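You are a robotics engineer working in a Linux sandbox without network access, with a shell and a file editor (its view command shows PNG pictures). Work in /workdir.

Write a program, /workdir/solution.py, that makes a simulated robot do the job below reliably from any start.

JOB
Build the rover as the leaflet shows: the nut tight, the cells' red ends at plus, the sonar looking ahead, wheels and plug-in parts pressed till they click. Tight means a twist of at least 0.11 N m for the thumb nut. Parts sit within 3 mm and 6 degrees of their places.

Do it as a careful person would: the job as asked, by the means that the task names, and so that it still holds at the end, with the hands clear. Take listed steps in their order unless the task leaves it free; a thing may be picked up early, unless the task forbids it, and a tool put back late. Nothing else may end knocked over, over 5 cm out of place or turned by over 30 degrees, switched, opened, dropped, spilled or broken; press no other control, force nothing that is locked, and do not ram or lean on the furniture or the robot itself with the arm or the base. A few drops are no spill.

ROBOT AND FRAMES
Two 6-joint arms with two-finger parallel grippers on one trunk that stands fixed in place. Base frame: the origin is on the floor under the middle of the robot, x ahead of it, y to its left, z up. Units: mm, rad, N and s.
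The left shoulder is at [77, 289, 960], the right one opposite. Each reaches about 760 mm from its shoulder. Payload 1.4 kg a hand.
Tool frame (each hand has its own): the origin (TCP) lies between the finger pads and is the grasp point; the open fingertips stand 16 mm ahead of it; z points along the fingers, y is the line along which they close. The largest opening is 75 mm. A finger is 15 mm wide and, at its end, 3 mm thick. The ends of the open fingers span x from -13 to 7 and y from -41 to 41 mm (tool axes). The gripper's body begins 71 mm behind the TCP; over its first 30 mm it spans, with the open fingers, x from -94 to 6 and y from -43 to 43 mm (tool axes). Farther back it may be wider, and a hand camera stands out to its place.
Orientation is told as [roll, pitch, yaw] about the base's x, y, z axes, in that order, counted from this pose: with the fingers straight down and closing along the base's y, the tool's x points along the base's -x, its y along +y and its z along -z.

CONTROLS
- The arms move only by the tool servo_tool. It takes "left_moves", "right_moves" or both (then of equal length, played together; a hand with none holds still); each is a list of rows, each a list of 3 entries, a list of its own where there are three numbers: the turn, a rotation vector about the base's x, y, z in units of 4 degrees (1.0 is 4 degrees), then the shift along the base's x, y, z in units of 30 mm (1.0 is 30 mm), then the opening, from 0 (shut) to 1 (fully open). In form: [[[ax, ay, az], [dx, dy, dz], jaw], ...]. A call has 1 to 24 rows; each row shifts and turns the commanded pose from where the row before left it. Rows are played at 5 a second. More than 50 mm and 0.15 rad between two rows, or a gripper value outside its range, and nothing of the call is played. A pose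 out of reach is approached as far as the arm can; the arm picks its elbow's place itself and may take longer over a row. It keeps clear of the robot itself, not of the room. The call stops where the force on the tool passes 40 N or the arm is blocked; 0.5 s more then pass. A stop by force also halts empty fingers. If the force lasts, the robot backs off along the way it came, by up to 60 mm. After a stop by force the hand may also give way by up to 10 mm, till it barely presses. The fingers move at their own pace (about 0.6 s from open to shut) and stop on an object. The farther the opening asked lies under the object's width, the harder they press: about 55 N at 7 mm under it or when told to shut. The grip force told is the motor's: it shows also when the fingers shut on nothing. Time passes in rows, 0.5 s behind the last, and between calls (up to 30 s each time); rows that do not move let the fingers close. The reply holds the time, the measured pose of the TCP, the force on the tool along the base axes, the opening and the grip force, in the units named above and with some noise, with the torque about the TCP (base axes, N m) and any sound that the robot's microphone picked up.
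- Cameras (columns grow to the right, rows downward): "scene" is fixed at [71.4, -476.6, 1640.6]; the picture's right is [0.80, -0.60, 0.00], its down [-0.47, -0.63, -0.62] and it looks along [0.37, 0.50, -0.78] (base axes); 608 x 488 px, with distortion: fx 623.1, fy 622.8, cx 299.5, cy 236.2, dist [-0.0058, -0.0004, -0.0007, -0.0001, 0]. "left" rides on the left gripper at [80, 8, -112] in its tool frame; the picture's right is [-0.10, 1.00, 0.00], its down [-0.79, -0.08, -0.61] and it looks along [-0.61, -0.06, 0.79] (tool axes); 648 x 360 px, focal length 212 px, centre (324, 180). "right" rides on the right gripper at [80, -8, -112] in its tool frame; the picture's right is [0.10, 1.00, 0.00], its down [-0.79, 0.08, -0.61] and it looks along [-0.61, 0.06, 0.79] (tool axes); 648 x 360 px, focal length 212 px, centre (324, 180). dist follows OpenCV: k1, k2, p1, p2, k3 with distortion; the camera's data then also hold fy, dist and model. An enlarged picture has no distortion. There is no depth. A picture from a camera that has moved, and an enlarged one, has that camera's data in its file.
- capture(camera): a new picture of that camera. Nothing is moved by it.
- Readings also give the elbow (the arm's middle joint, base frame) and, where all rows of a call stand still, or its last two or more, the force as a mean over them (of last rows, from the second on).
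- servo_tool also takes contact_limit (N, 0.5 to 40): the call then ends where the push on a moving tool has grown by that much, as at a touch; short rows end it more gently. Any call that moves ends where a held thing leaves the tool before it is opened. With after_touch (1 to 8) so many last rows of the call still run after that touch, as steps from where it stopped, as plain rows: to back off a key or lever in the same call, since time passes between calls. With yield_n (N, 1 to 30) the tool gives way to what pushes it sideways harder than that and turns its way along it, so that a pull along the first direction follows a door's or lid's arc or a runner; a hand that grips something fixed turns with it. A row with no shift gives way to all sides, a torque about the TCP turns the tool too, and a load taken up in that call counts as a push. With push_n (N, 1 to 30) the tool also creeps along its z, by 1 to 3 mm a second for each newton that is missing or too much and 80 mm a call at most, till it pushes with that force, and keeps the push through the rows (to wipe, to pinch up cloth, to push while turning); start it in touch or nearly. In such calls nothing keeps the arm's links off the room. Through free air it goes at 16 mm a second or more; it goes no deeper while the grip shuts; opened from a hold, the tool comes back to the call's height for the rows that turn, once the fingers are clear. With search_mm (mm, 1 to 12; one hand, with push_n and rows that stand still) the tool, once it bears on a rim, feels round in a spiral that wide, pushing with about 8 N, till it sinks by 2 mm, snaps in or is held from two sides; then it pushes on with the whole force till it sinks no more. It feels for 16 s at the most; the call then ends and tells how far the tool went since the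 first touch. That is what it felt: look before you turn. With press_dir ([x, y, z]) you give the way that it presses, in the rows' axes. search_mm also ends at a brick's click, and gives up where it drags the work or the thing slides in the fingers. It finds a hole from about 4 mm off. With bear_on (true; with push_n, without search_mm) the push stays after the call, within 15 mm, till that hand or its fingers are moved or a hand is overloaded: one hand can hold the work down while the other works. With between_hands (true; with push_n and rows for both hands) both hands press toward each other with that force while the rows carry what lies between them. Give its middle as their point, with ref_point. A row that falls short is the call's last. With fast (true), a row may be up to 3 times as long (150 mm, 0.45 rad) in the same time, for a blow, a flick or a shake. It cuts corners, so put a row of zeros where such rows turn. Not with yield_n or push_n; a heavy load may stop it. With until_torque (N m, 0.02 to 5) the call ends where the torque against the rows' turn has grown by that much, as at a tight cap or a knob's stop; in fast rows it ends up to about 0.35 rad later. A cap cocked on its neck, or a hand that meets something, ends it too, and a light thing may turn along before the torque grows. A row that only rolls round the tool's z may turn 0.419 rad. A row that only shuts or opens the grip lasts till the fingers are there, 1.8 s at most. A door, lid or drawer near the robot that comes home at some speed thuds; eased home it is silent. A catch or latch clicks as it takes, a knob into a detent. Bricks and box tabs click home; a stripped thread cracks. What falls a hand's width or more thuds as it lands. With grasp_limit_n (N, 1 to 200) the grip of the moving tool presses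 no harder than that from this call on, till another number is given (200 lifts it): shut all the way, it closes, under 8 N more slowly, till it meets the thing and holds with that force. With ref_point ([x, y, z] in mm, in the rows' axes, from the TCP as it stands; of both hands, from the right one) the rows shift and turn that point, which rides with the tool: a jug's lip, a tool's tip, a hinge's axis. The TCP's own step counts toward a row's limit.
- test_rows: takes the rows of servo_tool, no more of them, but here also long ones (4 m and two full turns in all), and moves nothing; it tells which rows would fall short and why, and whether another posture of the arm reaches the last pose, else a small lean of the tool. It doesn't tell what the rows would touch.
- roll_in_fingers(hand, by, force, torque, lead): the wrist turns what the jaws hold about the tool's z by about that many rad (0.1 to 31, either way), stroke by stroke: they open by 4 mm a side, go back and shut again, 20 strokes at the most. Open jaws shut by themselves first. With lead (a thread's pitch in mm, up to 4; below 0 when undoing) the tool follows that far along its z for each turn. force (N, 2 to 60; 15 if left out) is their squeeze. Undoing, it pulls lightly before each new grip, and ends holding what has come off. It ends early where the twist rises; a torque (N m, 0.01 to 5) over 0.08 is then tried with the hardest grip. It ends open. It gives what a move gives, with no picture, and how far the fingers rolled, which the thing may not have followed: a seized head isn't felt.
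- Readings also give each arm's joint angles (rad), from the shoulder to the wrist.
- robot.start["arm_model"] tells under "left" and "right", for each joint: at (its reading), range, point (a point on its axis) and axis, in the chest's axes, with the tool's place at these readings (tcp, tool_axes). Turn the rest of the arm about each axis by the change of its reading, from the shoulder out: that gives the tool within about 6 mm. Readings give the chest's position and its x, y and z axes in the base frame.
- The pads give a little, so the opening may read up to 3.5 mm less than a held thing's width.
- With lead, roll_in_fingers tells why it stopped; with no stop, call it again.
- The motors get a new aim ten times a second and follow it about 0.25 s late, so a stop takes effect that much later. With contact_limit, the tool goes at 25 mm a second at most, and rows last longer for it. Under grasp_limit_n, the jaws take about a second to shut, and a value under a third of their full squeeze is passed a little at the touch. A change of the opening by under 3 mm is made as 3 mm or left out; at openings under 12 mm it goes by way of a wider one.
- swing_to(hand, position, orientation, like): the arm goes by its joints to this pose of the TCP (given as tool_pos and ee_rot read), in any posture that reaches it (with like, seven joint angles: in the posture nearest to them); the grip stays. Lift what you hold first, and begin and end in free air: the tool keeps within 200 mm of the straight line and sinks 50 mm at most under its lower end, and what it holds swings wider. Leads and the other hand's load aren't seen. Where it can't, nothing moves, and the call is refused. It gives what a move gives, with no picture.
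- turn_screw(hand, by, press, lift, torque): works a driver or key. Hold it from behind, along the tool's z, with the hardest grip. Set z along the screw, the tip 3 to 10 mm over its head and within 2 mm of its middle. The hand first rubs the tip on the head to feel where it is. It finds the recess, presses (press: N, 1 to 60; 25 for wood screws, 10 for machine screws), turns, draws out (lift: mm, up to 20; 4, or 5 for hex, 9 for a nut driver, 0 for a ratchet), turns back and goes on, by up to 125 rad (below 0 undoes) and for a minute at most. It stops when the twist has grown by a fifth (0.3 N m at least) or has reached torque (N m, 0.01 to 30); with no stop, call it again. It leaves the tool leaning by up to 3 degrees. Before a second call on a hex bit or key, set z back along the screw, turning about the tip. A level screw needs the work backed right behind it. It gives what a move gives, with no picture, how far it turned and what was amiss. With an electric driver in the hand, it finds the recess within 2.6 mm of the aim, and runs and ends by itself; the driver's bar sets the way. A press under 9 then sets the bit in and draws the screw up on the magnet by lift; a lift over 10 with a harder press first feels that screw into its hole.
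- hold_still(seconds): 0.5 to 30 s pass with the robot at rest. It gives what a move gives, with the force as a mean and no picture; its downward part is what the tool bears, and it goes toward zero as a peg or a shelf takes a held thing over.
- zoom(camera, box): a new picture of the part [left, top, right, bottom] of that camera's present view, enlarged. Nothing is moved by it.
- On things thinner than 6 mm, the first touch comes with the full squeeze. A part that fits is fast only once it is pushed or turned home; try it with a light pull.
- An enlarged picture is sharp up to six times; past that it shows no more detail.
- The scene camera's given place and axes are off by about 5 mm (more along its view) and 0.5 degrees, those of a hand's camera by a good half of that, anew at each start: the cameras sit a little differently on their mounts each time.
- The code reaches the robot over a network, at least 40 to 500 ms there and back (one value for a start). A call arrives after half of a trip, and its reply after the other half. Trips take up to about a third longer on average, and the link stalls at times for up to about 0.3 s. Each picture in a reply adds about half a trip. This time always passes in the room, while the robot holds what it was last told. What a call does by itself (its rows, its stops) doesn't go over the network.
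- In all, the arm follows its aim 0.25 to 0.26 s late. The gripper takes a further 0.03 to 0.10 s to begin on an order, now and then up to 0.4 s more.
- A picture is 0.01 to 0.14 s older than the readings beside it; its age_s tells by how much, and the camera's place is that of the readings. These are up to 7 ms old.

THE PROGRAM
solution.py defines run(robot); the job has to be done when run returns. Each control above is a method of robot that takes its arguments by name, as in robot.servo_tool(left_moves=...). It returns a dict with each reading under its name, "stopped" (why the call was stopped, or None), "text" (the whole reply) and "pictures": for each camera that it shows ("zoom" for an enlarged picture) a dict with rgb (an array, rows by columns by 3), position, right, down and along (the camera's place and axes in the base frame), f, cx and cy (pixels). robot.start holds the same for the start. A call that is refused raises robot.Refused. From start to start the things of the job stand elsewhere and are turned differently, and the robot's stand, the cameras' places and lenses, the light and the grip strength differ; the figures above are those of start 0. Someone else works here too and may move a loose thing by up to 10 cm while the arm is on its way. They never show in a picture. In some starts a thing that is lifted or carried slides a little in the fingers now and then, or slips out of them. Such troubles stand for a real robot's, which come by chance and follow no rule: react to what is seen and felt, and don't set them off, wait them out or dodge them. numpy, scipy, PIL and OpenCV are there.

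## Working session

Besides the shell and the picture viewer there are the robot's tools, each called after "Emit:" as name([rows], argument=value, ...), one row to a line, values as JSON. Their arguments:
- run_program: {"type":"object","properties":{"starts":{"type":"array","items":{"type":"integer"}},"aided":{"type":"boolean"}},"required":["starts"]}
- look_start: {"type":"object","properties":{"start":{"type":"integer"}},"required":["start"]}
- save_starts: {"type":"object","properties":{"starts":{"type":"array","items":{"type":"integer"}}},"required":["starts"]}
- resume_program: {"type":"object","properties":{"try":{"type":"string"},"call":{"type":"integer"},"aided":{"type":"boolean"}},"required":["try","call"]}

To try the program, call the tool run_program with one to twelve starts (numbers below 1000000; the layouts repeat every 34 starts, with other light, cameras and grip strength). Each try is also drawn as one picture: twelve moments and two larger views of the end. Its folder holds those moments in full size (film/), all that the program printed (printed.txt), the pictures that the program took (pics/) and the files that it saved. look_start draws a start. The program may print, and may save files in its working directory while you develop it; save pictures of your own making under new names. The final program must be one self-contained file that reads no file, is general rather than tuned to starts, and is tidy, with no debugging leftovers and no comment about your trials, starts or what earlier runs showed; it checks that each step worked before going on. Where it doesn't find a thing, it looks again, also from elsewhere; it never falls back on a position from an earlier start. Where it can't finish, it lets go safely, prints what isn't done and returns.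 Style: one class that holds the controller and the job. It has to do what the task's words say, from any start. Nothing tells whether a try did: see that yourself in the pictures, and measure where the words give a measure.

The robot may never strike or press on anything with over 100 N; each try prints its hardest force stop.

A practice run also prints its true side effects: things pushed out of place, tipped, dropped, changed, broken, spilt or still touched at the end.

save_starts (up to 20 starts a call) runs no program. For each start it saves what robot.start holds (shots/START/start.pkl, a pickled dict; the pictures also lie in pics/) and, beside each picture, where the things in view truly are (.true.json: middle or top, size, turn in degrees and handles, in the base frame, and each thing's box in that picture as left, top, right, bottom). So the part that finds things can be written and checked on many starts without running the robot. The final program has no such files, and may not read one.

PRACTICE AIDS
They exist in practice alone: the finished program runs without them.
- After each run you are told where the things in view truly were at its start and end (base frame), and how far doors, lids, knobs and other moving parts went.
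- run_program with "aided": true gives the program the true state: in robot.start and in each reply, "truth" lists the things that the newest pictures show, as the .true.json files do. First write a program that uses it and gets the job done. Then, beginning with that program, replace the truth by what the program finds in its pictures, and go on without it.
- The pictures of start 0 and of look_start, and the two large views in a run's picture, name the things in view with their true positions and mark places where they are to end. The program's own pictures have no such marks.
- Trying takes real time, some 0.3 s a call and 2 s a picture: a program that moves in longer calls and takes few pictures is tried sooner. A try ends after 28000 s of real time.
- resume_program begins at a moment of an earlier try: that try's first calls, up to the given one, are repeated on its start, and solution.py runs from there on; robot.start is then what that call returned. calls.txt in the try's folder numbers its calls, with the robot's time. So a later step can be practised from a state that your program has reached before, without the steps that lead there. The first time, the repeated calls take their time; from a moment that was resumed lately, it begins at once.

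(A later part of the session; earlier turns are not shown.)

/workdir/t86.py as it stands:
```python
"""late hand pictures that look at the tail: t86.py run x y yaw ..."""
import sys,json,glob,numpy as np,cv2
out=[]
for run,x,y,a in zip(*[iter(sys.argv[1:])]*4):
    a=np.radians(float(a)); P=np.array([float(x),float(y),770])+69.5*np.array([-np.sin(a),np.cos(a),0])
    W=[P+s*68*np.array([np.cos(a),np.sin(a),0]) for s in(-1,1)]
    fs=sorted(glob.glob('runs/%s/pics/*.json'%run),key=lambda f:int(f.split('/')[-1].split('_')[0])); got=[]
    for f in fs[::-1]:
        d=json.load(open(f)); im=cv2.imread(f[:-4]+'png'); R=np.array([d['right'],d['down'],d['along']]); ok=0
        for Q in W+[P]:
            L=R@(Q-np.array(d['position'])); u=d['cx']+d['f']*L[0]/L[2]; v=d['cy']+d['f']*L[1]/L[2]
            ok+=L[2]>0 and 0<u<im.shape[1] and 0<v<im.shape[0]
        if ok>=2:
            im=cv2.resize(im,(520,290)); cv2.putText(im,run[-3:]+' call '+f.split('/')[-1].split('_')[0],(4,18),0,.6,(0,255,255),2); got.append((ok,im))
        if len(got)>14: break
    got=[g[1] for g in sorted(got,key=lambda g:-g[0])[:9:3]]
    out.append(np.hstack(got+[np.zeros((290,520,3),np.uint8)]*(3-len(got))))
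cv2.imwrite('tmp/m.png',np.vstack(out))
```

Emit:
run_program(starts=[183,184,185,186,187,188,189,190,191,192,193,194])

```text
start 183: the program ran to its end; ended at 2320 s after 1213 calls; force stops 0; side effects: none; picture: runs/088_start183/film.png
truly, at the start (base frame, mm): rover chassis middle [383.0, -10.0, 766.0], turned -90.0 degrees; gear motor middle [365.0, 206.0, 750.0], turned -78.0 degrees; gear motor middle [273.0, -162.0, 750.0], turned -106.0 degrees; motor clamp middle [306.0, 298.0, 746.0], turned -66.0 degrees; rover wheel middle [499.0, 259.0, 768.0], turned 179.0 degrees; round cell middle [456.0, 220.0, 755.0], turned -91.0 degrees; line sensor middle [353.0, -149.0, 747.0], turned -5.0 degrees; rover wheel middle [497.0, 179.0, 768.0], turned 179.0 degrees; round cell middle [416.0, 221.0, 755.0], turned -91.0 degrees; line sensor middle [503.0, -251.0, 747.0], turned -3.0 degrees; thumb nut middle [512.0, 105.0, 747.0], turned 53.0 degrees; rover controller middle [413.0, 81.0, 748.0], turned -90.0 degrees; radio module middle [215.0, -73.0, 748.0], turned -67.0 degrees; sonar module middle [405.0, -157.0, 750.0], turned 74.0 degrees; tail lamp middle [477.0, -151.0, 748.0], turned 95.0 degrees; wheel rest middle [463.0, 220.0, 747.0], turned -91.0 degrees
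truly, at the end (base frame, mm): rover chassis middle [363.0, -68.0, 766.0], turned -88.0 degrees; gear motor middle [432.0, -31.0, 762.0], turned -88.0 degrees; gear motor middle [434.0, -101.0, 762.0], turned -98.0 degrees; motor clamp middle [433.0, -66.0, 774.0], turned -88.0 degrees; rover wheel middle [434.0, -126.0, 762.0], turned -178.0 degrees; round cell middle [382.0, -67.0, 761.0], turned -88.0 degrees; line sensor middle [255.0, -34.0, 765.0], turned -179.0 degrees; rover wheel middle [431.0, -6.0, 762.0], turned 2.0 degrees; round cell middle [340.0, -68.0, 761.0], turned -88.0 degrees; line sensor middle [257.0, -108.0, 765.0], turned 2.0 degrees; thumb nut middle [432.0, -66.0, 788.0], turned 118.0 degrees; rover controller middle [297.0, -50.0, 760.0], turned -89.0 degrees; radio module middle [298.0, -101.0, 760.0], turned -88.0 degrees; sonar module middle [252.0, -71.0, 766.0], turned -88.0 degrees; tail lamp middle [473.0, -65.0, 770.0], turned -29.0 degrees; small propeller middle [255.0, 595.0, 746.0], turned -86.0 degrees
Setback (mount the radio): the radio could not be taken where it lay, and has been slid.
The rover is built.

start 184: the program ran to its end; ended at 2373 s after 1220 calls; force stops 0; side effects: none; picture: runs/088_start184/film.png
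truly, at the start (base frame, mm): rover chassis middle [339.0, -85.0, 766.0], turned -100.0 degrees; gear motor middle [251.0, 81.0, 750.0], turned -108.0 degrees; gear motor middle [269.0, -230.0, 750.0], turned -59.0 degrees; motor clamp middle [308.0, 148.0, 746.0], turned 98.0 degrees; rover wheel middle [475.0, 264.0, 768.0], turned -177.0 degrees; round cell middle [435.0, 222.0, 755.0], turned -87.0 degrees; line sensor middle [462.0, 33.0, 747.0], turned 174.0 degrees; rover wheel middle [479.0, 184.0, 768.0], turned -177.0 degrees; round cell middle [395.0, 219.0, 755.0], turned -87.0 degrees; line sensor middle [414.0, 74.0, 747.0], turned -140.0 degrees; thumb nut middle [506.0, -28.0, 747.0], turned 163.0 degrees; rover controller middle [386.0, -197.0, 748.0], turned 6.0 degrees; radio module middle [320.0, -190.0, 748.0], turned -9.0 degrees; sonar module middle [631.0, -325.0, 750.0], turned 89.0 degrees; tail lamp middle [393.0, -295.0, 748.0], turned -36.0 degrees; small propeller middle [255.0, 545.0, 746.0], turned -86.0 degrees
truly, at the end (base frame, mm): rover chassis middle [367.0, -108.0, 766.0], turned -93.0 degrees; gear motor middle [438.0, -77.0, 762.0], turned -18.0 degrees; motor clamp middle [436.0, -113.0, 774.0], turned 87.0 degrees; rover wheel middle [432.0, -172.0, 762.0], turned 176.0 degrees; round cell middle [386.0, -109.0, 761.0], turned -94.0 degrees; line sensor middle [258.0, -139.0, 765.0], turned 86.0 degrees; rover wheel middle [440.0, -53.0, 762.0], turned -4.0 degrees; round cell middle [344.0, -107.0, 761.0], turned -93.0 degrees; line sensor middle [262.0, -65.0, 765.0], turned 87.0 degrees; thumb nut middle [436.0, -112.0, 788.0], turned 87.0 degrees; rover controller middle [302.0, -84.0, 760.0], turned 86.0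 degrees; radio module middle [299.0, -135.0, 760.0], turned 86.0 degrees; sonar module middle [256.0, -102.0, 766.0], turned -94.0 degrees; tail lamp middle [477.0, -115.0, 770.0], turned 37.0 degrees; small propeller middle [255.0, 545.0, 746.0], turned -86.0 degrees; small propeller middle [307.0, 545.0, 746.0], turned -89.0 degrees
Setback (mount the gear motor): the gear motor is not where it was.
Setback (mount the sonar): stopped in row 8 (left hand): the held thing left the tool; the commanded pose is now the measured one.
Setback (mount the sonar): the sonar slipped out of the fingers.
The rover is built.

start 185: the program ran to its end; ended at 2381 s after 1280 calls; force stops 0; side effects: none; picture: runs/088_start185/film.png
truly, at the start (base frame, mm): rover chassis middle [388.0, 70.0, 766.0], turned -87.0 degrees; gear motor middle [388.0, 178.0, 750.0], turned -85.0 degrees; gear motor middle [266.0, -80.0, 750.0], turned -87.0 degrees; motor clamp middle [226.0, 107.0, 746.0], turned 89.0 degrees; rover wheel middle [481.0, 393.0, 768.0], turned 167.0 degrees; round cell middle [431.0, 363.0, 755.0], turned -103.0 degrees; line sensor middle [458.0, -145.0, 747.0], turned -11.0 degrees; rover wheel middle [463.0, 315.0, 768.0], turned 167.0 degrees; round cell middle [392.0, 372.0, 755.0], turned -103.0 degrees; line sensor middle [335.0, -159.0, 747.0], turned -159.0 degrees; thumb nut middle [400.0, 238.0, 747.0], turned -129.0 degrees; rover controller middle [218.0, 21.0, 748.0], turned 59.0 degrees; radio module middle [518.0, -220.0, 748.0], turned -120.0 degrees; sonar module middle [404.0, -86.0, 750.0], turned 88.0 degrees; tail lamp middle [268.0, -164.0, 748.0], turned -161.0 degrees; leaflet middle [642.0, 93.0, 873.0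], turned -90.0 degrees
truly, at the end (base frame, mm): rover chassis middle [385.0, 105.0, 766.0], turned -91.0 degrees; gear motor middle [455.0, 138.0, 762.0], turned -68.0 degrees; gear motor middle [453.0, 67.0, 762.0], turned -92.0 degrees; motor clamp middle [453.0, 103.0, 774.0], turned 89.0 degrees; rover wheel middle [453.0, 43.0, 762.0], turned -2.0 degrees; round cell middle [404.0, 104.0, 761.0], turned -91.0 degrees; line sensor middle [279.0, 144.0, 765.0], turned -91.0 degrees; rover wheel middle [455.0, 163.0, 762.0], turned -1.0 degrees; round cell middle [362.0, 105.0, 761.0], turned -91.0 degrees; line sensor middle [277.0, 70.0, 765.0], turned -92.0 degrees; thumb nut middle [454.0, 103.0, 788.0], turned -175.0 degrees; rover controller middle [320.0, 126.0, 760.0], turned -91.0 degrees; radio module middle [318.0, 75.0, 760.0], turned -92.0 degrees; sonar module middle [274.0, 107.0, 766.0], turned -92.0 degrees; tail lamp middle [495.0, 102.0, 770.0], turned 129.0 degrees; wheel rest middle [438.0, 361.0, 747.0], turned -103.0 degrees
Setback (mount the motor clamp): the motor clamp could not be taken where it lay, and has been slid.
Setback (mount the radio): the radio is not where it was.
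The rover is built.

start 186: the program ran to its end; ended at 1945 s after 1231 calls; force stops 0; side effects: none; picture: runs/088_start186/film.png
truly, at the start (base frame, mm): rover chassis middle [364.0, -132.0, 766.0], turned -80.0 degrees; gear motor middle [237.0, -1.0, 750.0], turned -93.0 degrees; gear motor middle [362.0, -313.0, 750.0], turned -87.0 degrees; motor clamp middle [286.0, 83.0, 746.0], turned 98.0 degrees; rover wheel middle [481.0, 173.0, 768.0], turned 167.0 degrees; round cell middle [431.0, 143.0, 755.0], turned -103.0 degrees; line sensor middle [425.0, -234.0, 747.0], turned -99.0 degrees; rover wheel middle [463.0, 95.0, 768.0], turned 167.0 degrees; round cell middle [392.0, 152.0, 755.0], turned -103.0 degrees; line sensor middle [325.0, -371.0, 747.0], turned -3.0 degrees; thumb nut middle [492.0, -12.0, 747.0], turned 155.0 degrees; rover controller middle [395.0, 9.0, 748.0], turned -58.0 degrees; radio module middle [376.0, -395.0, 748.0], turned 128.0 degrees; sonar module middle [277.0, -327.0, 750.0], turned 4.0 degrees; tail lamp middle [518.0, -449.0, 748.0], turned -78.0 degrees; small propeller middle [307.0, 495.0, 746.0], turned -89.0 degrees
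truly, at the end (base frame, mm): rover chassis middle [355.0, -133.0, 766.0], turned -90.0 degrees; gear motor middle [425.0, -98.0, 762.0], turned -84.0 degrees; gear motor middle [425.0, -169.0, 762.0], turned -91.0 degrees; motor clamp middle [424.0, -134.0, 774.0], turned 90.0 degrees; rover wheel middle [425.0, -74.0, 762.0], turned 0.0 degrees; round cell middle [375.0, -133.0, 761.0], turned -90.0 degrees; line sensor middle [249.0, -96.0, 765.0], turned -180.0 degrees; rover wheel middle [425.0, -193.0, 762.0], turned -180.0 degrees; round cell middle [333.0, -133.0, 761.0], turned -89.0 degrees; line sensor middle [249.0, -170.0, 765.0], turned -91.0 degrees; thumb nut middle [425.0, -133.0, 788.0], turned -122.0 degrees; rover controller middle [290.0, -113.0, 760.0], turned -90.0 degrees; radio module middle [290.0, -164.0, 760.0], turned -90.0 degrees; sonar module middle [245.0, -133.0, 766.0], turned -90.0 degrees; tail lamp middle [466.0, -133.0, 770.0], turned -145.0 degrees; small propeller middle [255.0, 495.0, 746.0], turned -86.0 degrees
The rover is built.

start 187: the program ran to its end; ended at 2728 s after 1404 calls; force stops 0; side effects: none; picture: runs/088_start187/film.png
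truly, at the start (base frame, mm): rover chassis middle [389.0, -5.0, 766.0], turned -94.0 degrees; gear motor middle [238.0, 166.0, 750.0], turned -107.0 degrees; gear motor middle [317.0, -109.0, 750.0], turned -52.0 degrees; motor clamp middle [360.0, 105.0, 746.0], turned 113.0 degrees; rover wheel middle [437.0, 274.0, 768.0], turned 173.0 degrees; round cell middle [390.0, 240.0, 755.0], turned -97.0 degrees; line sensor middle [369.0, -162.0, 747.0], turned 102.0 degrees; rover wheel middle [427.0, 195.0, 768.0], turned 173.0 degrees; round cell middle [350.0, 245.0, 755.0], turned -97.0 degrees; line sensor middle [365.0, -216.0, 747.0], turned -61.0 degrees; thumb nut middle [503.0, 136.0, 747.0], turned 68.0 degrees; rover controller middle [224.0, 16.0, 748.0], turned -170.0 degrees; radio module middle [337.0, -278.0, 748.0], turned -31.0 degrees; sonar module middle [309.0, -202.0, 750.0], turned 49.0 degrees; tail lamp middle [505.0, -323.0, 748.0], turned -2.0 degrees; wheel rest middle [397.0, 239.0, 747.0], turned -97.0 degrees
truly, at the end (base frame, mm): rover chassis middle [381.0, -125.0, 766.0], turned -95.0 degrees; gear motor middle [454.0, -95.0, 762.0], turned -96.0 degrees; gear motor middle [447.0, -167.0, 762.0], turned -95.0 degrees; motor clamp middle [450.0, -131.0, 774.0], turned 85.0 degrees; rover wheel middle [456.0, -71.0, 762.0], turned -5.0 degrees; round cell middle [400.0, -127.0, 761.0], turned -95.0 degrees; line sensor middle [272.0, -153.0, 765.0], turned 85.0 degrees; rover wheel middle [445.0, -191.0, 762.0], turned 175.0 degrees; round cell middle [359.0, -123.0, 761.0], turned -95.0 degrees; line sensor middle [278.0, -79.0, 765.0], turned -5.0 degrees; thumb nut middle [450.0, -131.0, 788.0], turned 81.0 degrees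; rover controller middle [317.0, -99.0, 760.0], turned -95.0 degrees; radio module middle [313.0, -150.0, 760.0], turned 85.0 degrees; sonar module middle [271.0, -115.0, 766.0], turned -95.0 degrees; tail lamp middle [491.0, -134.0, 770.0], turned -4.0 degrees; flight battery middle [500.0, 585.0, 752.0], turned -87.0 degrees
Setback (mount the motor clamp): the motor clamp has been moved.
Setback (mount the cell): stopped in row 8 (left hand): the held thing left the tool; the commanded pose is now the measured one.
Setback (mount the cell): the cell slipped out of the fingers.
Setback (mount the cell): stopped in row 8 (left hand): the held thing left the tool; the commanded pose is now the measured one.
Setback (mount the cell): the cell slipped out of the fingers.
The rover is built.

start 188: the program ran to its end; ended at 2254 s after 1186 calls; force stops 0; side effects: none; picture: runs/088_start188/film.png
truly, at the start (base frame, mm): rover chassis middle [343.0, -136.0, 766.0], turned -83.0 degrees; gear motor middle [242.0, 41.0, 750.0], turned -86.0 degrees; gear motor middle [419.0, -314.0, 750.0], turned -125.0 degrees; motor clamp middle [379.0, 298.0, 746.0], turned -160.0 degrees; rover wheel middle [485.0, 143.0, 768.0], turned 172.0 degrees; round cell middle [438.0, 109.0, 755.0], turned -98.0 degrees; line sensor middle [358.0, -38.0, 747.0], turned 131.0 degrees; rover wheel middle [474.0, 63.0, 768.0], turned 172.0 degrees; round cell middle [399.0, 115.0, 755.0], turned -98.0 degrees; line sensor middle [519.0, -360.0, 747.0], turned -119.0 degrees; thumb nut middle [514.0, -81.0, 747.0], turned -61.0 degrees; rover controller middle [353.0, -400.0, 748.0], turned -63.0 degrees; radio module middle [233.0, -445.0, 748.0],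 turned -146.0 degrees; sonar module middle [464.0, -484.0, 750.0], turned 35.0 degrees; tail lamp middle [312.0, -231.0, 748.0], turned -164.0 degrees; small propeller middle [307.0, 495.0, 746.0], turned -89.0 degrees
truly, at the end (base frame, mm): rover chassis middle [351.0, -132.0, 766.0], turned -91.0 degrees; gear motor middle [421.0, -98.0, 762.0], turned -87.0 degrees; gear motor middle [420.0, -170.0, 762.0], turned -92.0 degrees; motor clamp middle [421.0, -134.0, 774.0], turned 89.0 degrees; rover wheel middle [419.0, -194.0, 762.0], turned 179.0 degrees; round cell middle [371.0, -133.0, 761.0], turned -91.0 degrees; line sensor middle [245.0, -93.0, 765.0], turned -2.0 degrees; rover wheel middle [422.0, -74.0, 762.0], turned -1.0 degrees; round cell middle [329.0, -132.0, 761.0], turned -91.0 degrees; line sensor middle [244.0, -167.0, 765.0], turned -92.0 degrees; thumb nut middle [421.0, -134.0, 788.0], turned 175.0 degrees; rover controller middle [286.0, -111.0, 760.0], turned 88.0 degrees; radio module middle [285.0, -162.0, 760.0], turned -91.0 degrees; sonar module middle [241.0, -130.0, 766.0], turned -91.0 degrees; tail lamp middle [462.0, -135.0, 770.0], turned -30.0 degrees; small propeller middle [255.0, 495.0, 746.0], turned -86.0 degrees
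The rover is built.

start 189: the program ran to its end; ended at 1822 s after 1078 calls; force stops 0; side effects: none; picture: runs/088_start189/film.png
truly, at the start (base frame, mm): rover chassis middle [388.0, 87.0, 766.0], turned -90.0 degrees; gear motor middle [273.0, 291.0, 750.0], turned -115.0 degrees; gear motor middle [231.0, 32.0, 750.0], turned -77.0 degrees; motor clamp middle [285.0, 421.0, 746.0], turned -3.0 degrees; rover wheel middle [484.0, 386.0, 768.0], turned 178.0 degrees; round cell middle [440.0, 348.0, 755.0], turned -92.0 degrees; line sensor middle [304.0, 205.0, 747.0], turned -54.0 degrees; rover wheel middle [481.0, 306.0, 768.0], turned 178.0 degrees; round cell middle [400.0, 349.0, 755.0], turned -92.0 degrees; line sensor middle [315.0, -267.0, 747.0], turned 58.0 degrees; thumb nut middle [463.0, 215.0, 747.0], turned 23.0 degrees; rover controller middle [582.0, -172.0, 748.0], turned -127.0 degrees; radio module middle [334.0, -1.0, 748.0], turned 174.0 degrees; sonar module middle [414.0, -3.0, 750.0], turned -98.0 degrees; tail lamp middle [281.0, -34.0, 748.0], turned -70.0 degrees; wheel rest middle [447.0, 348.0, 747.0], turned -92.0 degrees
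truly, at the end (base frame, mm): rover chassis middle [384.0, 96.0, 766.0], turned -88.0 degrees; gear motor middle [454.0, 62.0, 762.0], turned 4.0 degrees; gear motor middle [452.0, 134.0, 762.0], turned 93.0 degrees; motor clamp middle [453.0, 97.0, 774.0], turned -89.0 degrees; rover wheel middle [455.0, 38.0, 762.0], turned -177.0 degrees; round cell middle [403.0, 96.0, 761.0], turned -88.0 degrees; line sensor middle [278.0, 55.0, 765.0], turned -179.0 degrees; rover wheel middle [451.0, 158.0, 762.0], turned 2.0 degrees; round cell middle [361.0, 95.0, 761.0], turned -88.0 degrees; line sensor middle [276.0, 129.0, 765.0], turned 1.0 degrees; thumb nut middle [453.0, 98.0, 788.0], turned -23.0 degrees; rover controller middle [318.0, 113.0, 760.0], turned -88.0 degrees; radio module middle [319.0, 63.0, 760.0], turned 92.0 degrees; sonar module middle [273.0, 92.0, 766.0], turned -89.0 degrees; tail lamp middle [494.0, 99.0, 770.0], turned 4.0 degrees; small propeller middle [255.0, 695.0, 746.0], turned -86.0 degrees
The rover is built.

start 190: the program ran to its end; ended at 2416 s after 1400 calls; force stops 0; side effects: none; picture: runs/088_start190/film.png
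truly, at the start (base frame, mm): rover chassis middle [495.0, 9.0, 766.0], turned -96.0 degrees; gear motor middle [406.0, 124.0, 750.0], turned -112.0 degrees; gear motor middle [487.0, -147.0, 750.0], turned -98.0 degrees; motor clamp middle [394.0, 296.0, 746.0], turned 133.0 degrees; rover wheel middle [583.0, 283.0, 768.0], turned -177.0 degrees; round cell middle [543.0, 241.0, 755.0], turned -87.0 degrees; line sensor middle [559.0, -360.0, 747.0], turned 139.0 degrees; rover wheel middle [587.0, 203.0, 768.0], turned -177.0 degrees; round cell middle [503.0, 239.0, 755.0], turned -87.0 degrees; line sensor middle [537.0, -165.0, 747.0], turned -144.0 degrees; thumb nut middle [567.0, 132.0, 747.0], turned -84.0 degrees; rover controller middle [388.0, -126.0, 748.0], turned 162.0 degrees; radio module middle [444.0, -109.0, 748.0], turned -166.0 degrees; sonar module middle [396.0, -205.0, 750.0], turned -24.0 degrees; tail lamp middle [410.0, -287.0, 748.0], turned 136.0 degrees; small propeller middle [355.0, 595.0, 746.0], turned -86.0 degrees
truly, at the end (base frame, mm): rover chassis middle [415.0, -164.0, 766.0], turned -88.0 degrees; gear motor middle [483.0, -126.0, 762.0], turned -88.0 degrees; gear motor middle [486.0, -197.0, 762.0], turned 79.0 degrees; motor clamp middle [485.0, -162.0, 774.0], turned -88.0 degrees; rover wheel middle [486.0, -222.0, 762.0], turned -178.0 degrees; round cell middle [434.0, -164.0, 761.0], turned -88.0 degrees; line sensor middle [310.0, -205.0, 765.0], turned 1.0 degrees; rover wheel middle [482.0, -102.0, 762.0], turned 2.0 degrees; round cell middle [392.0, -165.0, 761.0], turned -88.0 degrees; line sensor middle [307.0, -131.0, 765.0], turned 2.0 degrees; thumb nut middle [484.0, -162.0, 788.0], turned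 176.0 degrees; rover controller middle [349.0, -146.0, 760.0], turned -88.0 degrees; radio module middle [350.0, -197.0, 760.0], turned 92.0 degrees; sonar module middle [304.0, -168.0, 766.0], turned -88.0 degrees; tail lamp middle [525.0, -161.0, 770.0], turned -59.0 degrees; small propeller middle [355.0, 595.0, 746.0], turned -86.0 degrees
The rover is built.

start 191: the program ran to its end; ended at 2208 s after 1270 calls; force stops 0; side effects: none; picture: runs/088_start191/film.png
truly, at the start (base frame, mm): rover chassis middle [459.0, -4.0, 766.0], turned -111.0 degrees; gear motor middle [363.0, 150.0, 750.0], turned -113.0 degrees; gear motor middle [443.0, -205.0, 750.0], turned -88.0 degrees; motor clamp middle [388.0, 274.0, 746.0], turned -68.0 degrees; rover wheel middle [582.0, 292.0, 768.0], turned -170.0 degrees; round cell middle [547.0, 245.0, 755.0], turned -80.0 degrees; line sensor middle [503.0, -141.0, 747.0], turned 143.0 degrees; rover wheel middle [595.0, 213.0, 768.0], turned -170.0 degrees; round cell middle [508.0, 239.0, 755.0], turned -80.0 degrees; line sensor middle [695.0, -335.0, 747.0], turned -29.0 degrees; thumb nut middle [576.0, 129.0, 747.0], turned -177.0 degrees; rover controller middle [382.0, -141.0, 748.0], turned -142.0 degrees; radio module middle [474.0, -358.0, 748.0], turned 83.0 degrees; sonar module middle [362.0, -267.0, 750.0], turned -49.0 degrees; tail lamp middle [445.0, -307.0, 748.0], turned -52.0 degrees; small propeller middle [355.0, 595.0, 746.0], turned -86.0 degrees
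truly, at the end (base frame, mm): rover chassis middle [404.0, -155.0, 766.0], turned -89.0 degrees; gear motor middle [473.0, -119.0, 762.0], turned -93.0 degrees; gear motor middle [474.0, -190.0, 762.0], turned -89.0 degrees; motor clamp middle [473.0, -155.0, 774.0], turned 91.0 degrees; rover wheel middle [475.0, -214.0, 762.0], turned -179.0 degrees; line sensor middle [297.0, -120.0, 765.0], turned -89.0 degrees; round cell middle [381.0, -156.0, 761.0], turned -89.0 degrees; line sensor middle [298.0, -194.0, 765.0], turned -90.0 degrees; rover controller middle [338.0, -136.0, 760.0], turned -89.0 degrees; sonar module middle [293.0, -157.0, 766.0], turned -89.0 degrees; small propeller middle [355.0, 595.0, 746.0], turned -86.0 degrees; small propeller middle [407.0, 595.0, 746.0], turned -89.0 degrees; small propeller middle [459.0, 595.0, 746.0], turned -95.0 degrees; speed control module middle [370.0, 715.0, 745.0], turned -82.0 degrees; flight control module middle [450.0, 715.0, 745.0], turned -96.0 degrees; wheel rest middle [553.0, 249.0, 747.0], turned -80.0 degrees
Setback (mount the line sensor): the line sensor is not where it was.
The rover is built.

start 192: the program ran to its end; ended at 2426 s after 1305 calls; force stops 0; side effects: none; picture: runs/088_start192/film.png
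truly, at the start (base frame, mm): rover chassis middle [392.0, -53.0, 766.0], turned -91.0 degrees; gear motor middle [340.0, 52.0, 750.0], turned -100.0 degrees; gear motor middle [326.0, -165.0, 750.0], turned -108.0 degrees; motor clamp middle [324.0, 246.0, 746.0], turned 63.0 degrees; rover wheel middle [473.0, 241.0, 768.0], turned -167.0 degrees; round cell middle [442.0, 193.0, 755.0], turned -77.0 degrees; line sensor middle [468.0, -286.0, 747.0], turned 141.0 degrees; rover wheel middle [491.0, 163.0, 768.0], turned -167.0 degrees; round cell middle [403.0, 184.0, 755.0], turned -77.0 degrees; line sensor middle [273.0, -185.0, 747.0], turned 165.0 degrees; thumb nut middle [557.0, 7.0, 747.0], turned -156.0 degrees; rover controller middle [421.0, -142.0, 748.0], turned -173.0 degrees; radio module middle [598.0, -263.0, 748.0], turned -164.0 degrees; sonar module middle [515.0, -177.0, 750.0], turned -133.0 degrees; tail lamp middle [333.0, -324.0, 748.0], turned -99.0 degrees; wheel rest middle [448.0, 194.0, 747.0], turned -77.0 degrees
truly, at the end (base frame, mm): rover chassis middle [370.0, -85.0, 766.0], turned -91.0 degrees; gear motor middle [440.0, -50.0, 762.0], turned -92.0 degrees; gear motor middle [439.0, -122.0, 762.0], turned -86.0 degrees; motor clamp middle [439.0, -86.0, 774.0], turned -91.0 degrees; rover wheel middle [441.0, -26.0, 762.0], turned -1.0 degrees; round cell middle [389.0, -85.0, 761.0], turned -91.0 degrees; line sensor middle [263.0, -120.0, 765.0], turned -91.0 degrees; rover wheel middle [438.0, -146.0, 762.0], turned 179.0 degrees; round cell middle [347.0, -84.0, 761.0], turned -91.0 degrees; line sensor middle [264.0, -46.0, 765.0], turned -1.0 degrees; thumb nut middle [439.0, -86.0, 788.0], turned 133.0 degrees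; rover controller middle [305.0, -64.0, 760.0], turned -91.0 degrees; radio module middle [304.0, -115.0, 760.0], turned -91.0 degrees; sonar module middle [259.0, -83.0, 766.0], turned -91.0 degrees; tail lamp middle [480.0, -87.0, 770.0], turned 165.0 degrees; small propeller middle [305.0, 545.0, 746.0], turned -86.0 degrees
Setback (mount the cell): stopped in row 8 (left hand): the held thing left the tool; the commanded pose is now the measured one.
Setback (mount the cell): the cell slipped out of the fingers.
The rover is built.

start 193: the program ran to its end; ended at 2940 s after 1492 calls; force stops 0; side effects: none; picture: runs/088_start193/film.png
truly, at the start (base frame, mm): rover chassis middle [470.0, 80.0, 766.0], turned -98.0 degrees; gear motor middle [374.0, 208.0, 750.0], turned -91.0 degrees; gear motor middle [440.0, -99.0, 750.0], turned -61.0 degrees; motor clamp middle [358.0, 318.0, 746.0], turned 56.0 degrees; rover wheel middle [558.0, 327.0, 768.0], turned 158.0 degrees; round cell middle [504.0, 306.0, 755.0], turned -112.0 degrees; line sensor middle [630.0, 126.0, 747.0], turned -79.0 degrees; rover wheel middle [527.0, 253.0, 768.0], turned 158.0 degrees; round cell middle [467.0, 321.0, 755.0], turned -112.0 degrees; line sensor middle [458.0, -224.0, 747.0], turned -9.0 degrees; thumb nut middle [609.0, 177.0, 747.0], turned -121.0 degrees; rover controller middle [504.0, -133.0, 748.0], turned 10.0 degrees; radio module middle [554.0, -25.0, 748.0], turned -27.0 degrees; sonar module middle [406.0, -176.0, 750.0], turned -53.0 degrees; tail lamp middle [621.0, -174.0, 748.0], turned 81.0 degrees; small propeller middle [355.0, 645.0, 746.0], turned -86.0 degrees
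truly, at the end (base frame, mm): rover chassis middle [431.0, 93.0, 766.0], turned -45.0 degrees; gear motor middle [505.0, 117.0, 762.0], turned 17.0 degrees; gear motor middle [455.0, 167.0, 762.0], turned 135.0 degrees; motor clamp middle [481.0, 142.0, 774.0], turned -45.0 degrees; rover wheel middle [522.0, 99.0, 762.0], turned -135.0 degrees; round cell middle [445.0, 107.0, 761.0], turned -46.0 degrees; line sensor middle [382.0, -8.0, 765.0], turned -46.0 degrees; rover wheel middle [438.0, 185.0, 762.0], turned 45.0 degrees; round cell middle [415.0, 77.0, 761.0], turned -45.0 degrees; line sensor middle [330.0, 45.0, 765.0], turned -135.0 degrees; thumb nut middle [481.0, 142.0, 788.0], turned 174.0 degrees; rover controller middle [371.0, 61.0, 760.0], turned 135.0 degrees; radio module middle [407.0, 25.0, 760.0], turned -46.0 degrees; sonar module middle [353.0, 15.0, 766.0], turned -46.0 degrees; tail lamp middle [510.0, 171.0, 770.0], turned 156.0 degrees; small propeller middle [355.0, 645.0, 746.0], turned -86.0 degrees
Setback (mount the gear motor): the gear motor is not where it was.
Setback (mount the gear motor): stopped in row 8 (left hand): the held thing left the tool; the commanded pose is now the measured one.
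Setback (bring the chassis within reach): the gear motor slipped out of the fingers.
Setback (mount the cell): stopped in row 8 (left hand): the held thing left the tool; the commanded pose is now the measured one.
Setback (mount the cell): the cell slipped out of the fingers.
Setback (mount the cell): the cell was missed by the fingers.
Setback (mount the cell): stopped in row 8 (left hand): the held thing left the tool; the commanded pose is now the measured one.
Setback (mount the cell): the cell slipped out of the fingers.
Setback (mount the cell): the cell was missed by the fingers.
Setback (mount the sonar): the sonar is not where it was.
Setback (mount the sonar): the sonar is not where it was.
Setback (mount the sonar): the sonar is not where it was.
Setback (mount the sonar): the sonar is not where it was put.
The rover is built.

start 194: the program ran to its end; ended at 2041 s after 1143 calls; force stops 0; side effects: none; picture: runs/088_start194/film.png
truly, at the start (base frame, mm): rover chassis middle [447.0, 131.0, 766.0], turned -98.0 degrees; gear motor middle [362.0, 288.0, 750.0], turned -71.0 degrees; gear motor middle [365.0, -103.0, 750.0], turned -85.0 degrees; motor clamp middle [363.0, 387.0, 746.0], turned -128.0 degrees; rover wheel middle [596.0, 381.0, 768.0], turned -178.0 degrees; round cell middle [555.0, 340.0, 755.0], turned -88.0 degrees; line sensor middle [420.0, -101.0, 747.0], turned 76.0 degrees; rover wheel middle [598.0, 301.0, 768.0], turned -178.0 degrees; round cell middle [515.0, 339.0, 755.0], turned -88.0 degrees; line sensor middle [381.0, -1.0, 747.0], turned 83.0 degrees; thumb nut middle [554.0, 231.0, 747.0], turned 64.0 degrees; rover controller middle [537.0, -90.0, 748.0], turned -48.0 degrees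; radio module middle [427.0, 12.0, 748.0], turned -162.0 degrees; sonar module middle [482.0, -13.0, 750.0], turned -130.0 degrees; tail lamp middle [335.0, -239.0, 748.0], turned -66.0 degrees; wheel rest middle [562.0, 340.0, 747.0], turned -88.0 degrees
truly, at the end (base frame, mm): rover chassis middle [412.0, 173.0, 766.0], turned -86.0 degrees; gear motor middle [479.0, 213.0, 762.0], turned -83.0 degrees; gear motor middle [484.0, 141.0, 762.0], turned -86.0 degrees; motor clamp middle [481.0, 177.0, 774.0], turned 94.0 degrees; rover wheel middle [477.0, 237.0, 762.0], turned 4.0 degrees; round cell middle [431.0, 174.0, 761.0], turned -86.0 degrees; line sensor middle [303.0, 202.0, 765.0], turned 4.0 degrees; rover wheel middle [485.0, 117.0, 762.0], turned -176.0 degrees; round cell middle [390.0, 171.0, 761.0], turned -86.0 degrees; line sensor middle [308.0, 128.0, 765.0], turned 4.0 degrees; thumb nut middle [481.0, 177.0, 788.0], turned 59.0 degrees; rover controller middle [345.0, 188.0, 760.0], turned -86.0 degrees; radio module middle [349.0, 137.0, 760.0], turned -86.0 degrees; sonar module middle [302.0, 165.0, 766.0], turned -87.0 degrees; tail lamp middle [522.0, 180.0, 770.0], turned -86.0 degrees; small propeller middle [355.0, 695.0, 746.0], turned -86.0 degrees
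The rover is built.
```

```bash
cd /workdir; cmp solution.py final_086.py && cmp solution.py runs/088_start191/solution.py && echo same
cat > t93.py <<'EOF'
import numpy as np
E={183:dict(l=[(433,-66)],m=[(432,-31),(434,-101)],w=[(434,-126),(431,-6)],c=[(382,-67),(340,-68)],s=[(255,-34),(257,-108)],n=[(432,-66)],k=[(297,-50)],r=[(298,-101)],o=[(252,-71)],t=[(473,-65)]),
184:dict(l=[(436,-113)],m=[(438,-77)],w=[(432,-172),(440,-53)],c=[(386,-109),(344,-107)],s=[(258,-139),(262,-65)],n=[(436,-112)],k=[(302,-84)],r=[(299,-135)],o=[(256,-102)],t=[(477,-115)]),
185:dict(l=[(453,103)],m=[(455,138),(453,67)],w=[(453,43),(455,163)],c=[(404,104),(362,105)],s=[(279,144),(277,70)],n=[(454,103)],k=[(320,126)],r=[(318,75)],o=[(274,107)],t=[(495,102)]),
186:dict(l=[(424,-134)],m=[(425,-98),(425,-169)],w=[(425,-74),(425,-193)],c=[(375,-133),(333,-133)],s=[(249,-96),(249,-170)],n=[(425,-133)],k=[(290,-113)],r=[(290,-164)],o=[(245,-133)],t=[(466,-133)]),
187:dict(l=[(450,-131)],m=[(454,-95),(447,-167)],w=[(456,-71),(445,-191)],c=[(400,-127),(359,-123)],s=[(272,-153),(278,-79)],n=[(450,-131)],k=[(317,-99)],r=[(313,-150)],o=[(271,-115)],t=[(491,-134)]),
188:dict(l=[(421,-134)],m=[(421,-98),(420,-170)],w=[(419,-194),(422,-74)],c=[(371,-133),(329,-132)],s=[(245,-93),(244,-167)],n=[(421,-134)],k=[(286,-111)],r=[(285,-162)],o=[(241,-130)],t=[(462,-135)]),
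189:dict(l=[(453,97)],m=[(454,62),(452,134)],w=[(455,38),(451,158)],c=[(403,96),(361,95)],s=[(278,55),(276,129)],n=[(453,98)],k=[(318,113)],r=[(319,63)],o=[(273,92)],t=[(494,99)]),
190:dict(l=[(485,-162)],m=[(483,-126),(486,-197)],w=[(486,-222),(482,-102)],c=[(434,-164),(392,-165)],s=[(310,-205),(307,-131)],n=[(484,-162)],k=[(349,-146)],r=[(350,-197)],o=[(304,-168)],t=[(525,-161)]),
191:dict(l=[(473,-155)],m=[(473,-119),(474,-190)],w=[(475,-214)],c=[(381,-156)],s=[(297,-120),(298,-194)],k=[(338,-136)],o=[(293,-157)]),
192:dict(l=[(439,-86)],m=[(440,-50),(439,-122)],w=[(441,-26),(438,-146)],c=[(389,-85),(347,-84)],s=[(263,-120),(264,-46)],n=[(439,-86)],k=[(305,-64)],r=[(304,-115)],o=[(259,-83)],t=[(480,-87)]),
193:dict(l=[(481,142)],m=[(505,117),(455,167)],w=[(522,99),(438,185)],c=[(445,107),(415,77)],s=[(382,-8),(330,45)],n=[(481,142)],k=[(371,61)],r=[(407,25)],o=[(353,15)],t=[(510,171)]),
194:dict(l=[(481,177)],m=[(479,213),(484,141)],w=[(477,237),(485,117)],c=[(431,174),(390,171)],s=[(303,202),(308,128)],n=[(481,177)],k=[(345,188)],r=[(349,137)],o=[(302,165)],t=[(522,180)])}
for s,P in E.items():
    d=np.subtract(P['l'][0],P['o'][0]); d=d/np.linalg.norm(d); R=np.array([[d[1],-d[0]],d])
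    print(s,' '.join('%s%s'%(k,sorted(tuple(int(round(q)) for q in R@np.subtract(p,P['l'][0])) for p in v)) for k,v in P.items() if k!='l').replace(', ',','))
EOF
python3 t93.py; python3 t86.py 088_start191 404 -155 -89 088_start184 367 -108 -93 088_start185 385 105 -91
```

```text
same
183 m[(-35,0),(35,0)] w[(-60,0),(60,-1)] c[(-1,-93),(0,-51)] s[(-37,-177),(37,-177)] n[(0,-1)] k[(-20,-136)] r[(31,-136)] o[(0,-181)] t[(0,40)]
184 m[(-36,0)] w[(-60,0),(59,0)] c[(-1,-50),(0,-92)] s[(-37,-177),(37,-176)] n[(-1,0)] k[(-21,-136)] r[(30,-135)] o[(0,-180)] t[(-1,41)]
185 m[(-35,1),(36,1)] w[(-60,1),(60,1)] c[(0,-91),(0,-49)] s[(-37,-175),(37,-175)] n[(0,1)] k[(-20,-133)] r[(31,-134)] o[(0,-179)] t[(0,42)]
186 m[(-36,1),(35,1)] w[(-60,1),(59,1)] c[(-1,-49),(0,-91)] s[(-37,-175),(37,-175)] n[(-1,1)] k[(-20,-134)] r[(31,-134)] o[(0,-179)] t[(-1,42)]
187 m[(-36,1),(36,0)] w[(-60,1),(60,0)] c[(0,-91),(0,-50)] s[(-36,-176),(38,-175)] n[(0,0)] k[(-20,-135)] r[(31,-135)] o[(0,-180)] t[(-1,41)]
188 m[(-36,-1),(36,0)] w[(-60,0),(60,-1)] c[(0,-92),(0,-50)] s[(-37,-177),(37,-176)] n[(0,0)] k[(-20,-135)] r[(31,-135)] o[(0,-180)] t[(0,41)]
189 m[(-37,0),(35,0)] w[(-61,0),(59,0)] c[(-1,-92),(0,-50)] s[(-37,-176),(37,-176)] n[(-1,0)] k[(-20,-135)] r[(30,-135)] o[(0,-180)] t[(-1,41)]
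190 m[(-36,-1),(35,0)] w[(-60,-1),(60,-1)] c[(0,-93),(0,-51)] s[(-37,-177),(37,-176)] n[(0,-1)] k[(-20,-135)] r[(31,-136)] o[(0,-181)] t[(0,40)]
191 m[(-36,0),(35,1)] w[(59,1)] c[(0,-92)] s[(-37,-176),(37,-175)] k[(-20,-135)] o[(0,-180)]
192 m[(-36,0),(36,1)] w[(-60,1),(60,0)] c[(0,-92),(0,-50)] s[(-37,-176),(37,-175)] n[(0,0)] k[(-20,-134)] r[(31,-134)] o[(0,-180)] t[(0,41)]
193 m[(-36,-1),(35,-1)] w[(-61,0),(59,-1)] c[(-1,-50),(0,-93)] s[(-37,-176),(37,-176)] n[(0,0)] k[(-20,-135)] r[(31,-135)] o[(0,-180)] t[(0,41)]
194 m[(-36,0),(36,1)] w[(-60,0),(60,0)] c[(0,-91),(0,-50)] s[(-37,-176),(37,-176)] n[(0,0)] k[(-20,-135)] r[(31,-134)] o[(0,-179)] t[(0,41)]
```

View /workdir/tmp/m.png

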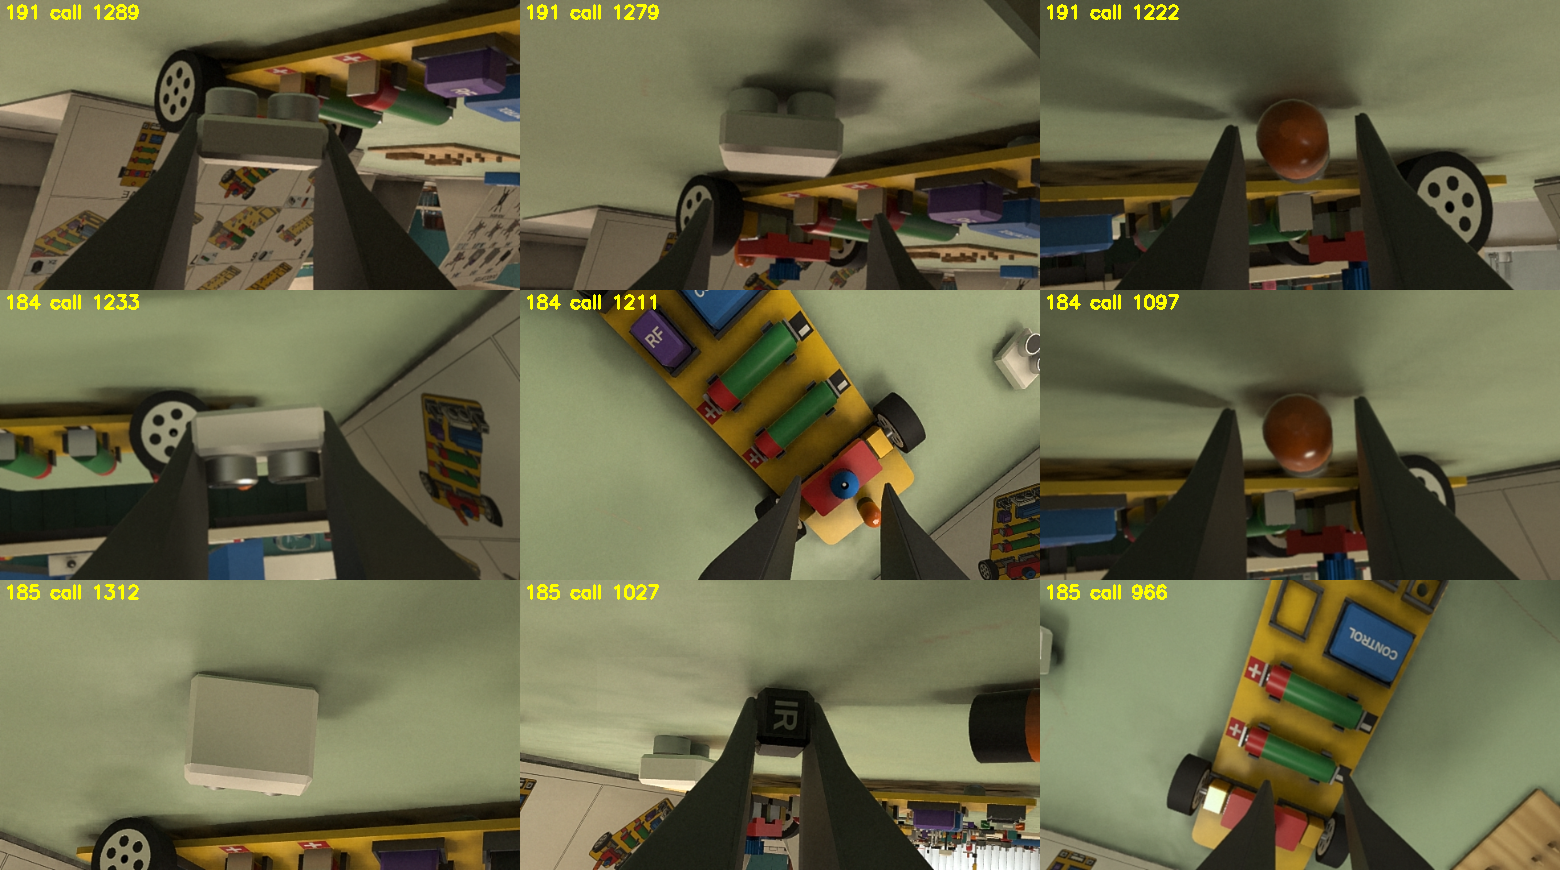

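View /workdir/runs/088_start191/film.png

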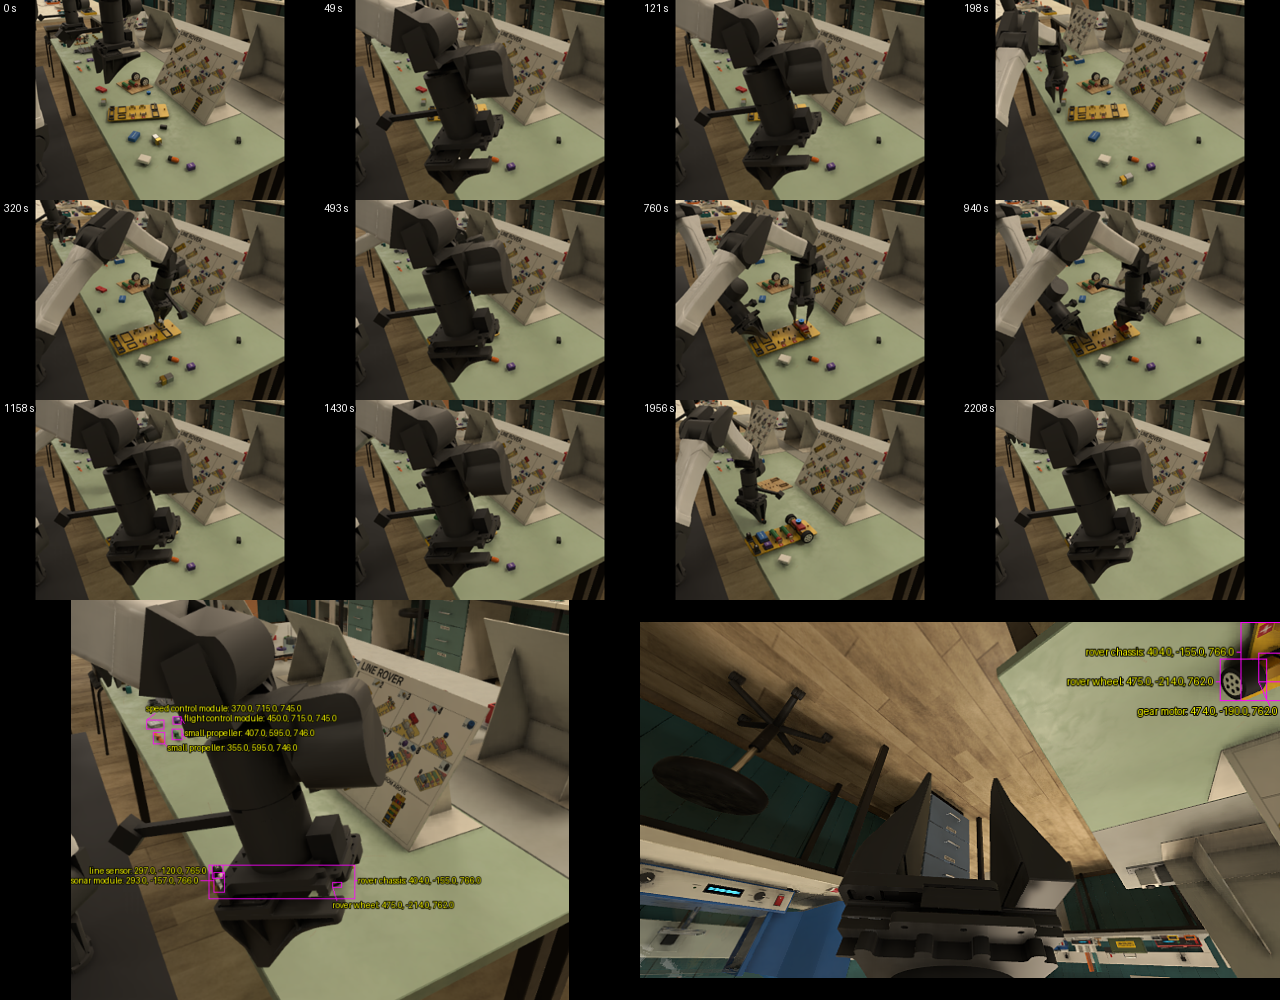

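```bash
cd /workdir && md5sum solution.py final.py final_086.py && wc -l solution.py && python3 -c "import ast;t=ast.parse(open('solution.py').read());print([ (type(n).__name__, getattr(n,'name','')) for n in t.body if isinstance(n,(ast.ClassDef,ast.FunctionDef))])" && grep -nE "open\(|truth|imwrite|pickle|np\.load|\.save\(" solution.py; grep -niE "#.*(start [0-9]|trial|earlier run|try [0-9])" solution.py; echo checked
```

```text
b25e19473c42f5eb4224a09eb659841b  solution.py
b25e19473c42f5eb4224a09eb659841b  final.py
b25e19473c42f5eb4224a09eb659841b  final_086.py
2605 solution.py
[('FunctionDef', 'unit'), ('FunctionDef', 'turn'), ('FunctionDef', 'frame'), ('FunctionDef', 'inverse'), ('FunctionDef', 'carry'), ('FunctionDef', 'nudged'), ('FunctionDef', 'gap'), ('FunctionDef', 'shifted'), ('FunctionDef', 'square'), ('FunctionDef', 'azimuth'), ('FunctionDef', 'angle'), ('FunctionDef', 'apart'), ('FunctionDef', 'block'), ('FunctionDef', 'lathe'), ('FunctionDef', 'plate'), ('FunctionDef', 'shape'), ('FunctionDef', 'cast'), ('FunctionDef', 'chassis_solids'), ('FunctionDef', 'wall'), ('FunctionDef', 'socket'), ('FunctionDef', 'spins'), ('FunctionDef', 'part_kind'), ('FunctionDef', 'finger_shape'), ('FunctionDef', 'hand_points'), ('FunctionDef', 'picture'), ('FunctionDef', 'pixels'), ('FunctionDef', 'rays_at'), ('FunctionDef', 'colours_at'), ('FunctionDef', 'within'), ('FunctionDef', 'agreement'), ('FunctionDef', 'edges_seen'), ('FunctionDef', 'edge_strengths'), ('FunctionDef', 'edge_offsets'), ('FunctionDef', 'slopes'), ('FunctionDef', 'spread'), ('FunctionDef', 'fit'), ('FunctionDef', 'slide'), ('FunctionDef', 'tints'), ('FunctionDef', 'commonest_tint'), ('FunctionDef', 'painted'), ('FunctionDef', 'on_plane'), ('FunctionDef', 'blobs'), ('FunctionDef', 'arm_geometry'), ('FunctionDef',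 'solve'), ('FunctionDef', 'links'), ('FunctionDef', 'jacobian'), ('FunctionDef', 'swayed'), ('FunctionDef', 'bends'), ('FunctionDef', 'spheres'), ('FunctionDef', 'clearance'), ('FunctionDef', 'off_platform'), ('FunctionDef', 'read_tool'), ('FunctionDef', 'cells_of'), ('FunctionDef', 'stamp'), ('FunctionDef', 'grown'), ('FunctionDef', 'inland'), ('FunctionDef', 'joined'), ('FunctionDef', 'overlap'), ('FunctionDef', 'headroom'), ('FunctionDef', 'upward'), ('FunctionDef', 'lowest'), ('FunctionDef', 'tidied'), ('FunctionDef', 'variants'), ('FunctionDef', 'lying'), ('FunctionDef', 'laid_flat'), ('FunctionDef', 'resting_poses'), ('FunctionDef', 'way_in'), ('FunctionDef', 'holds'), ('ClassDef', 'Setback'), ('ClassDef', 'Cramped'), ('ClassDef', 'Part'), ('ClassDef', 'RoverBuilder'), ('FunctionDef', 'run')]
checked
```

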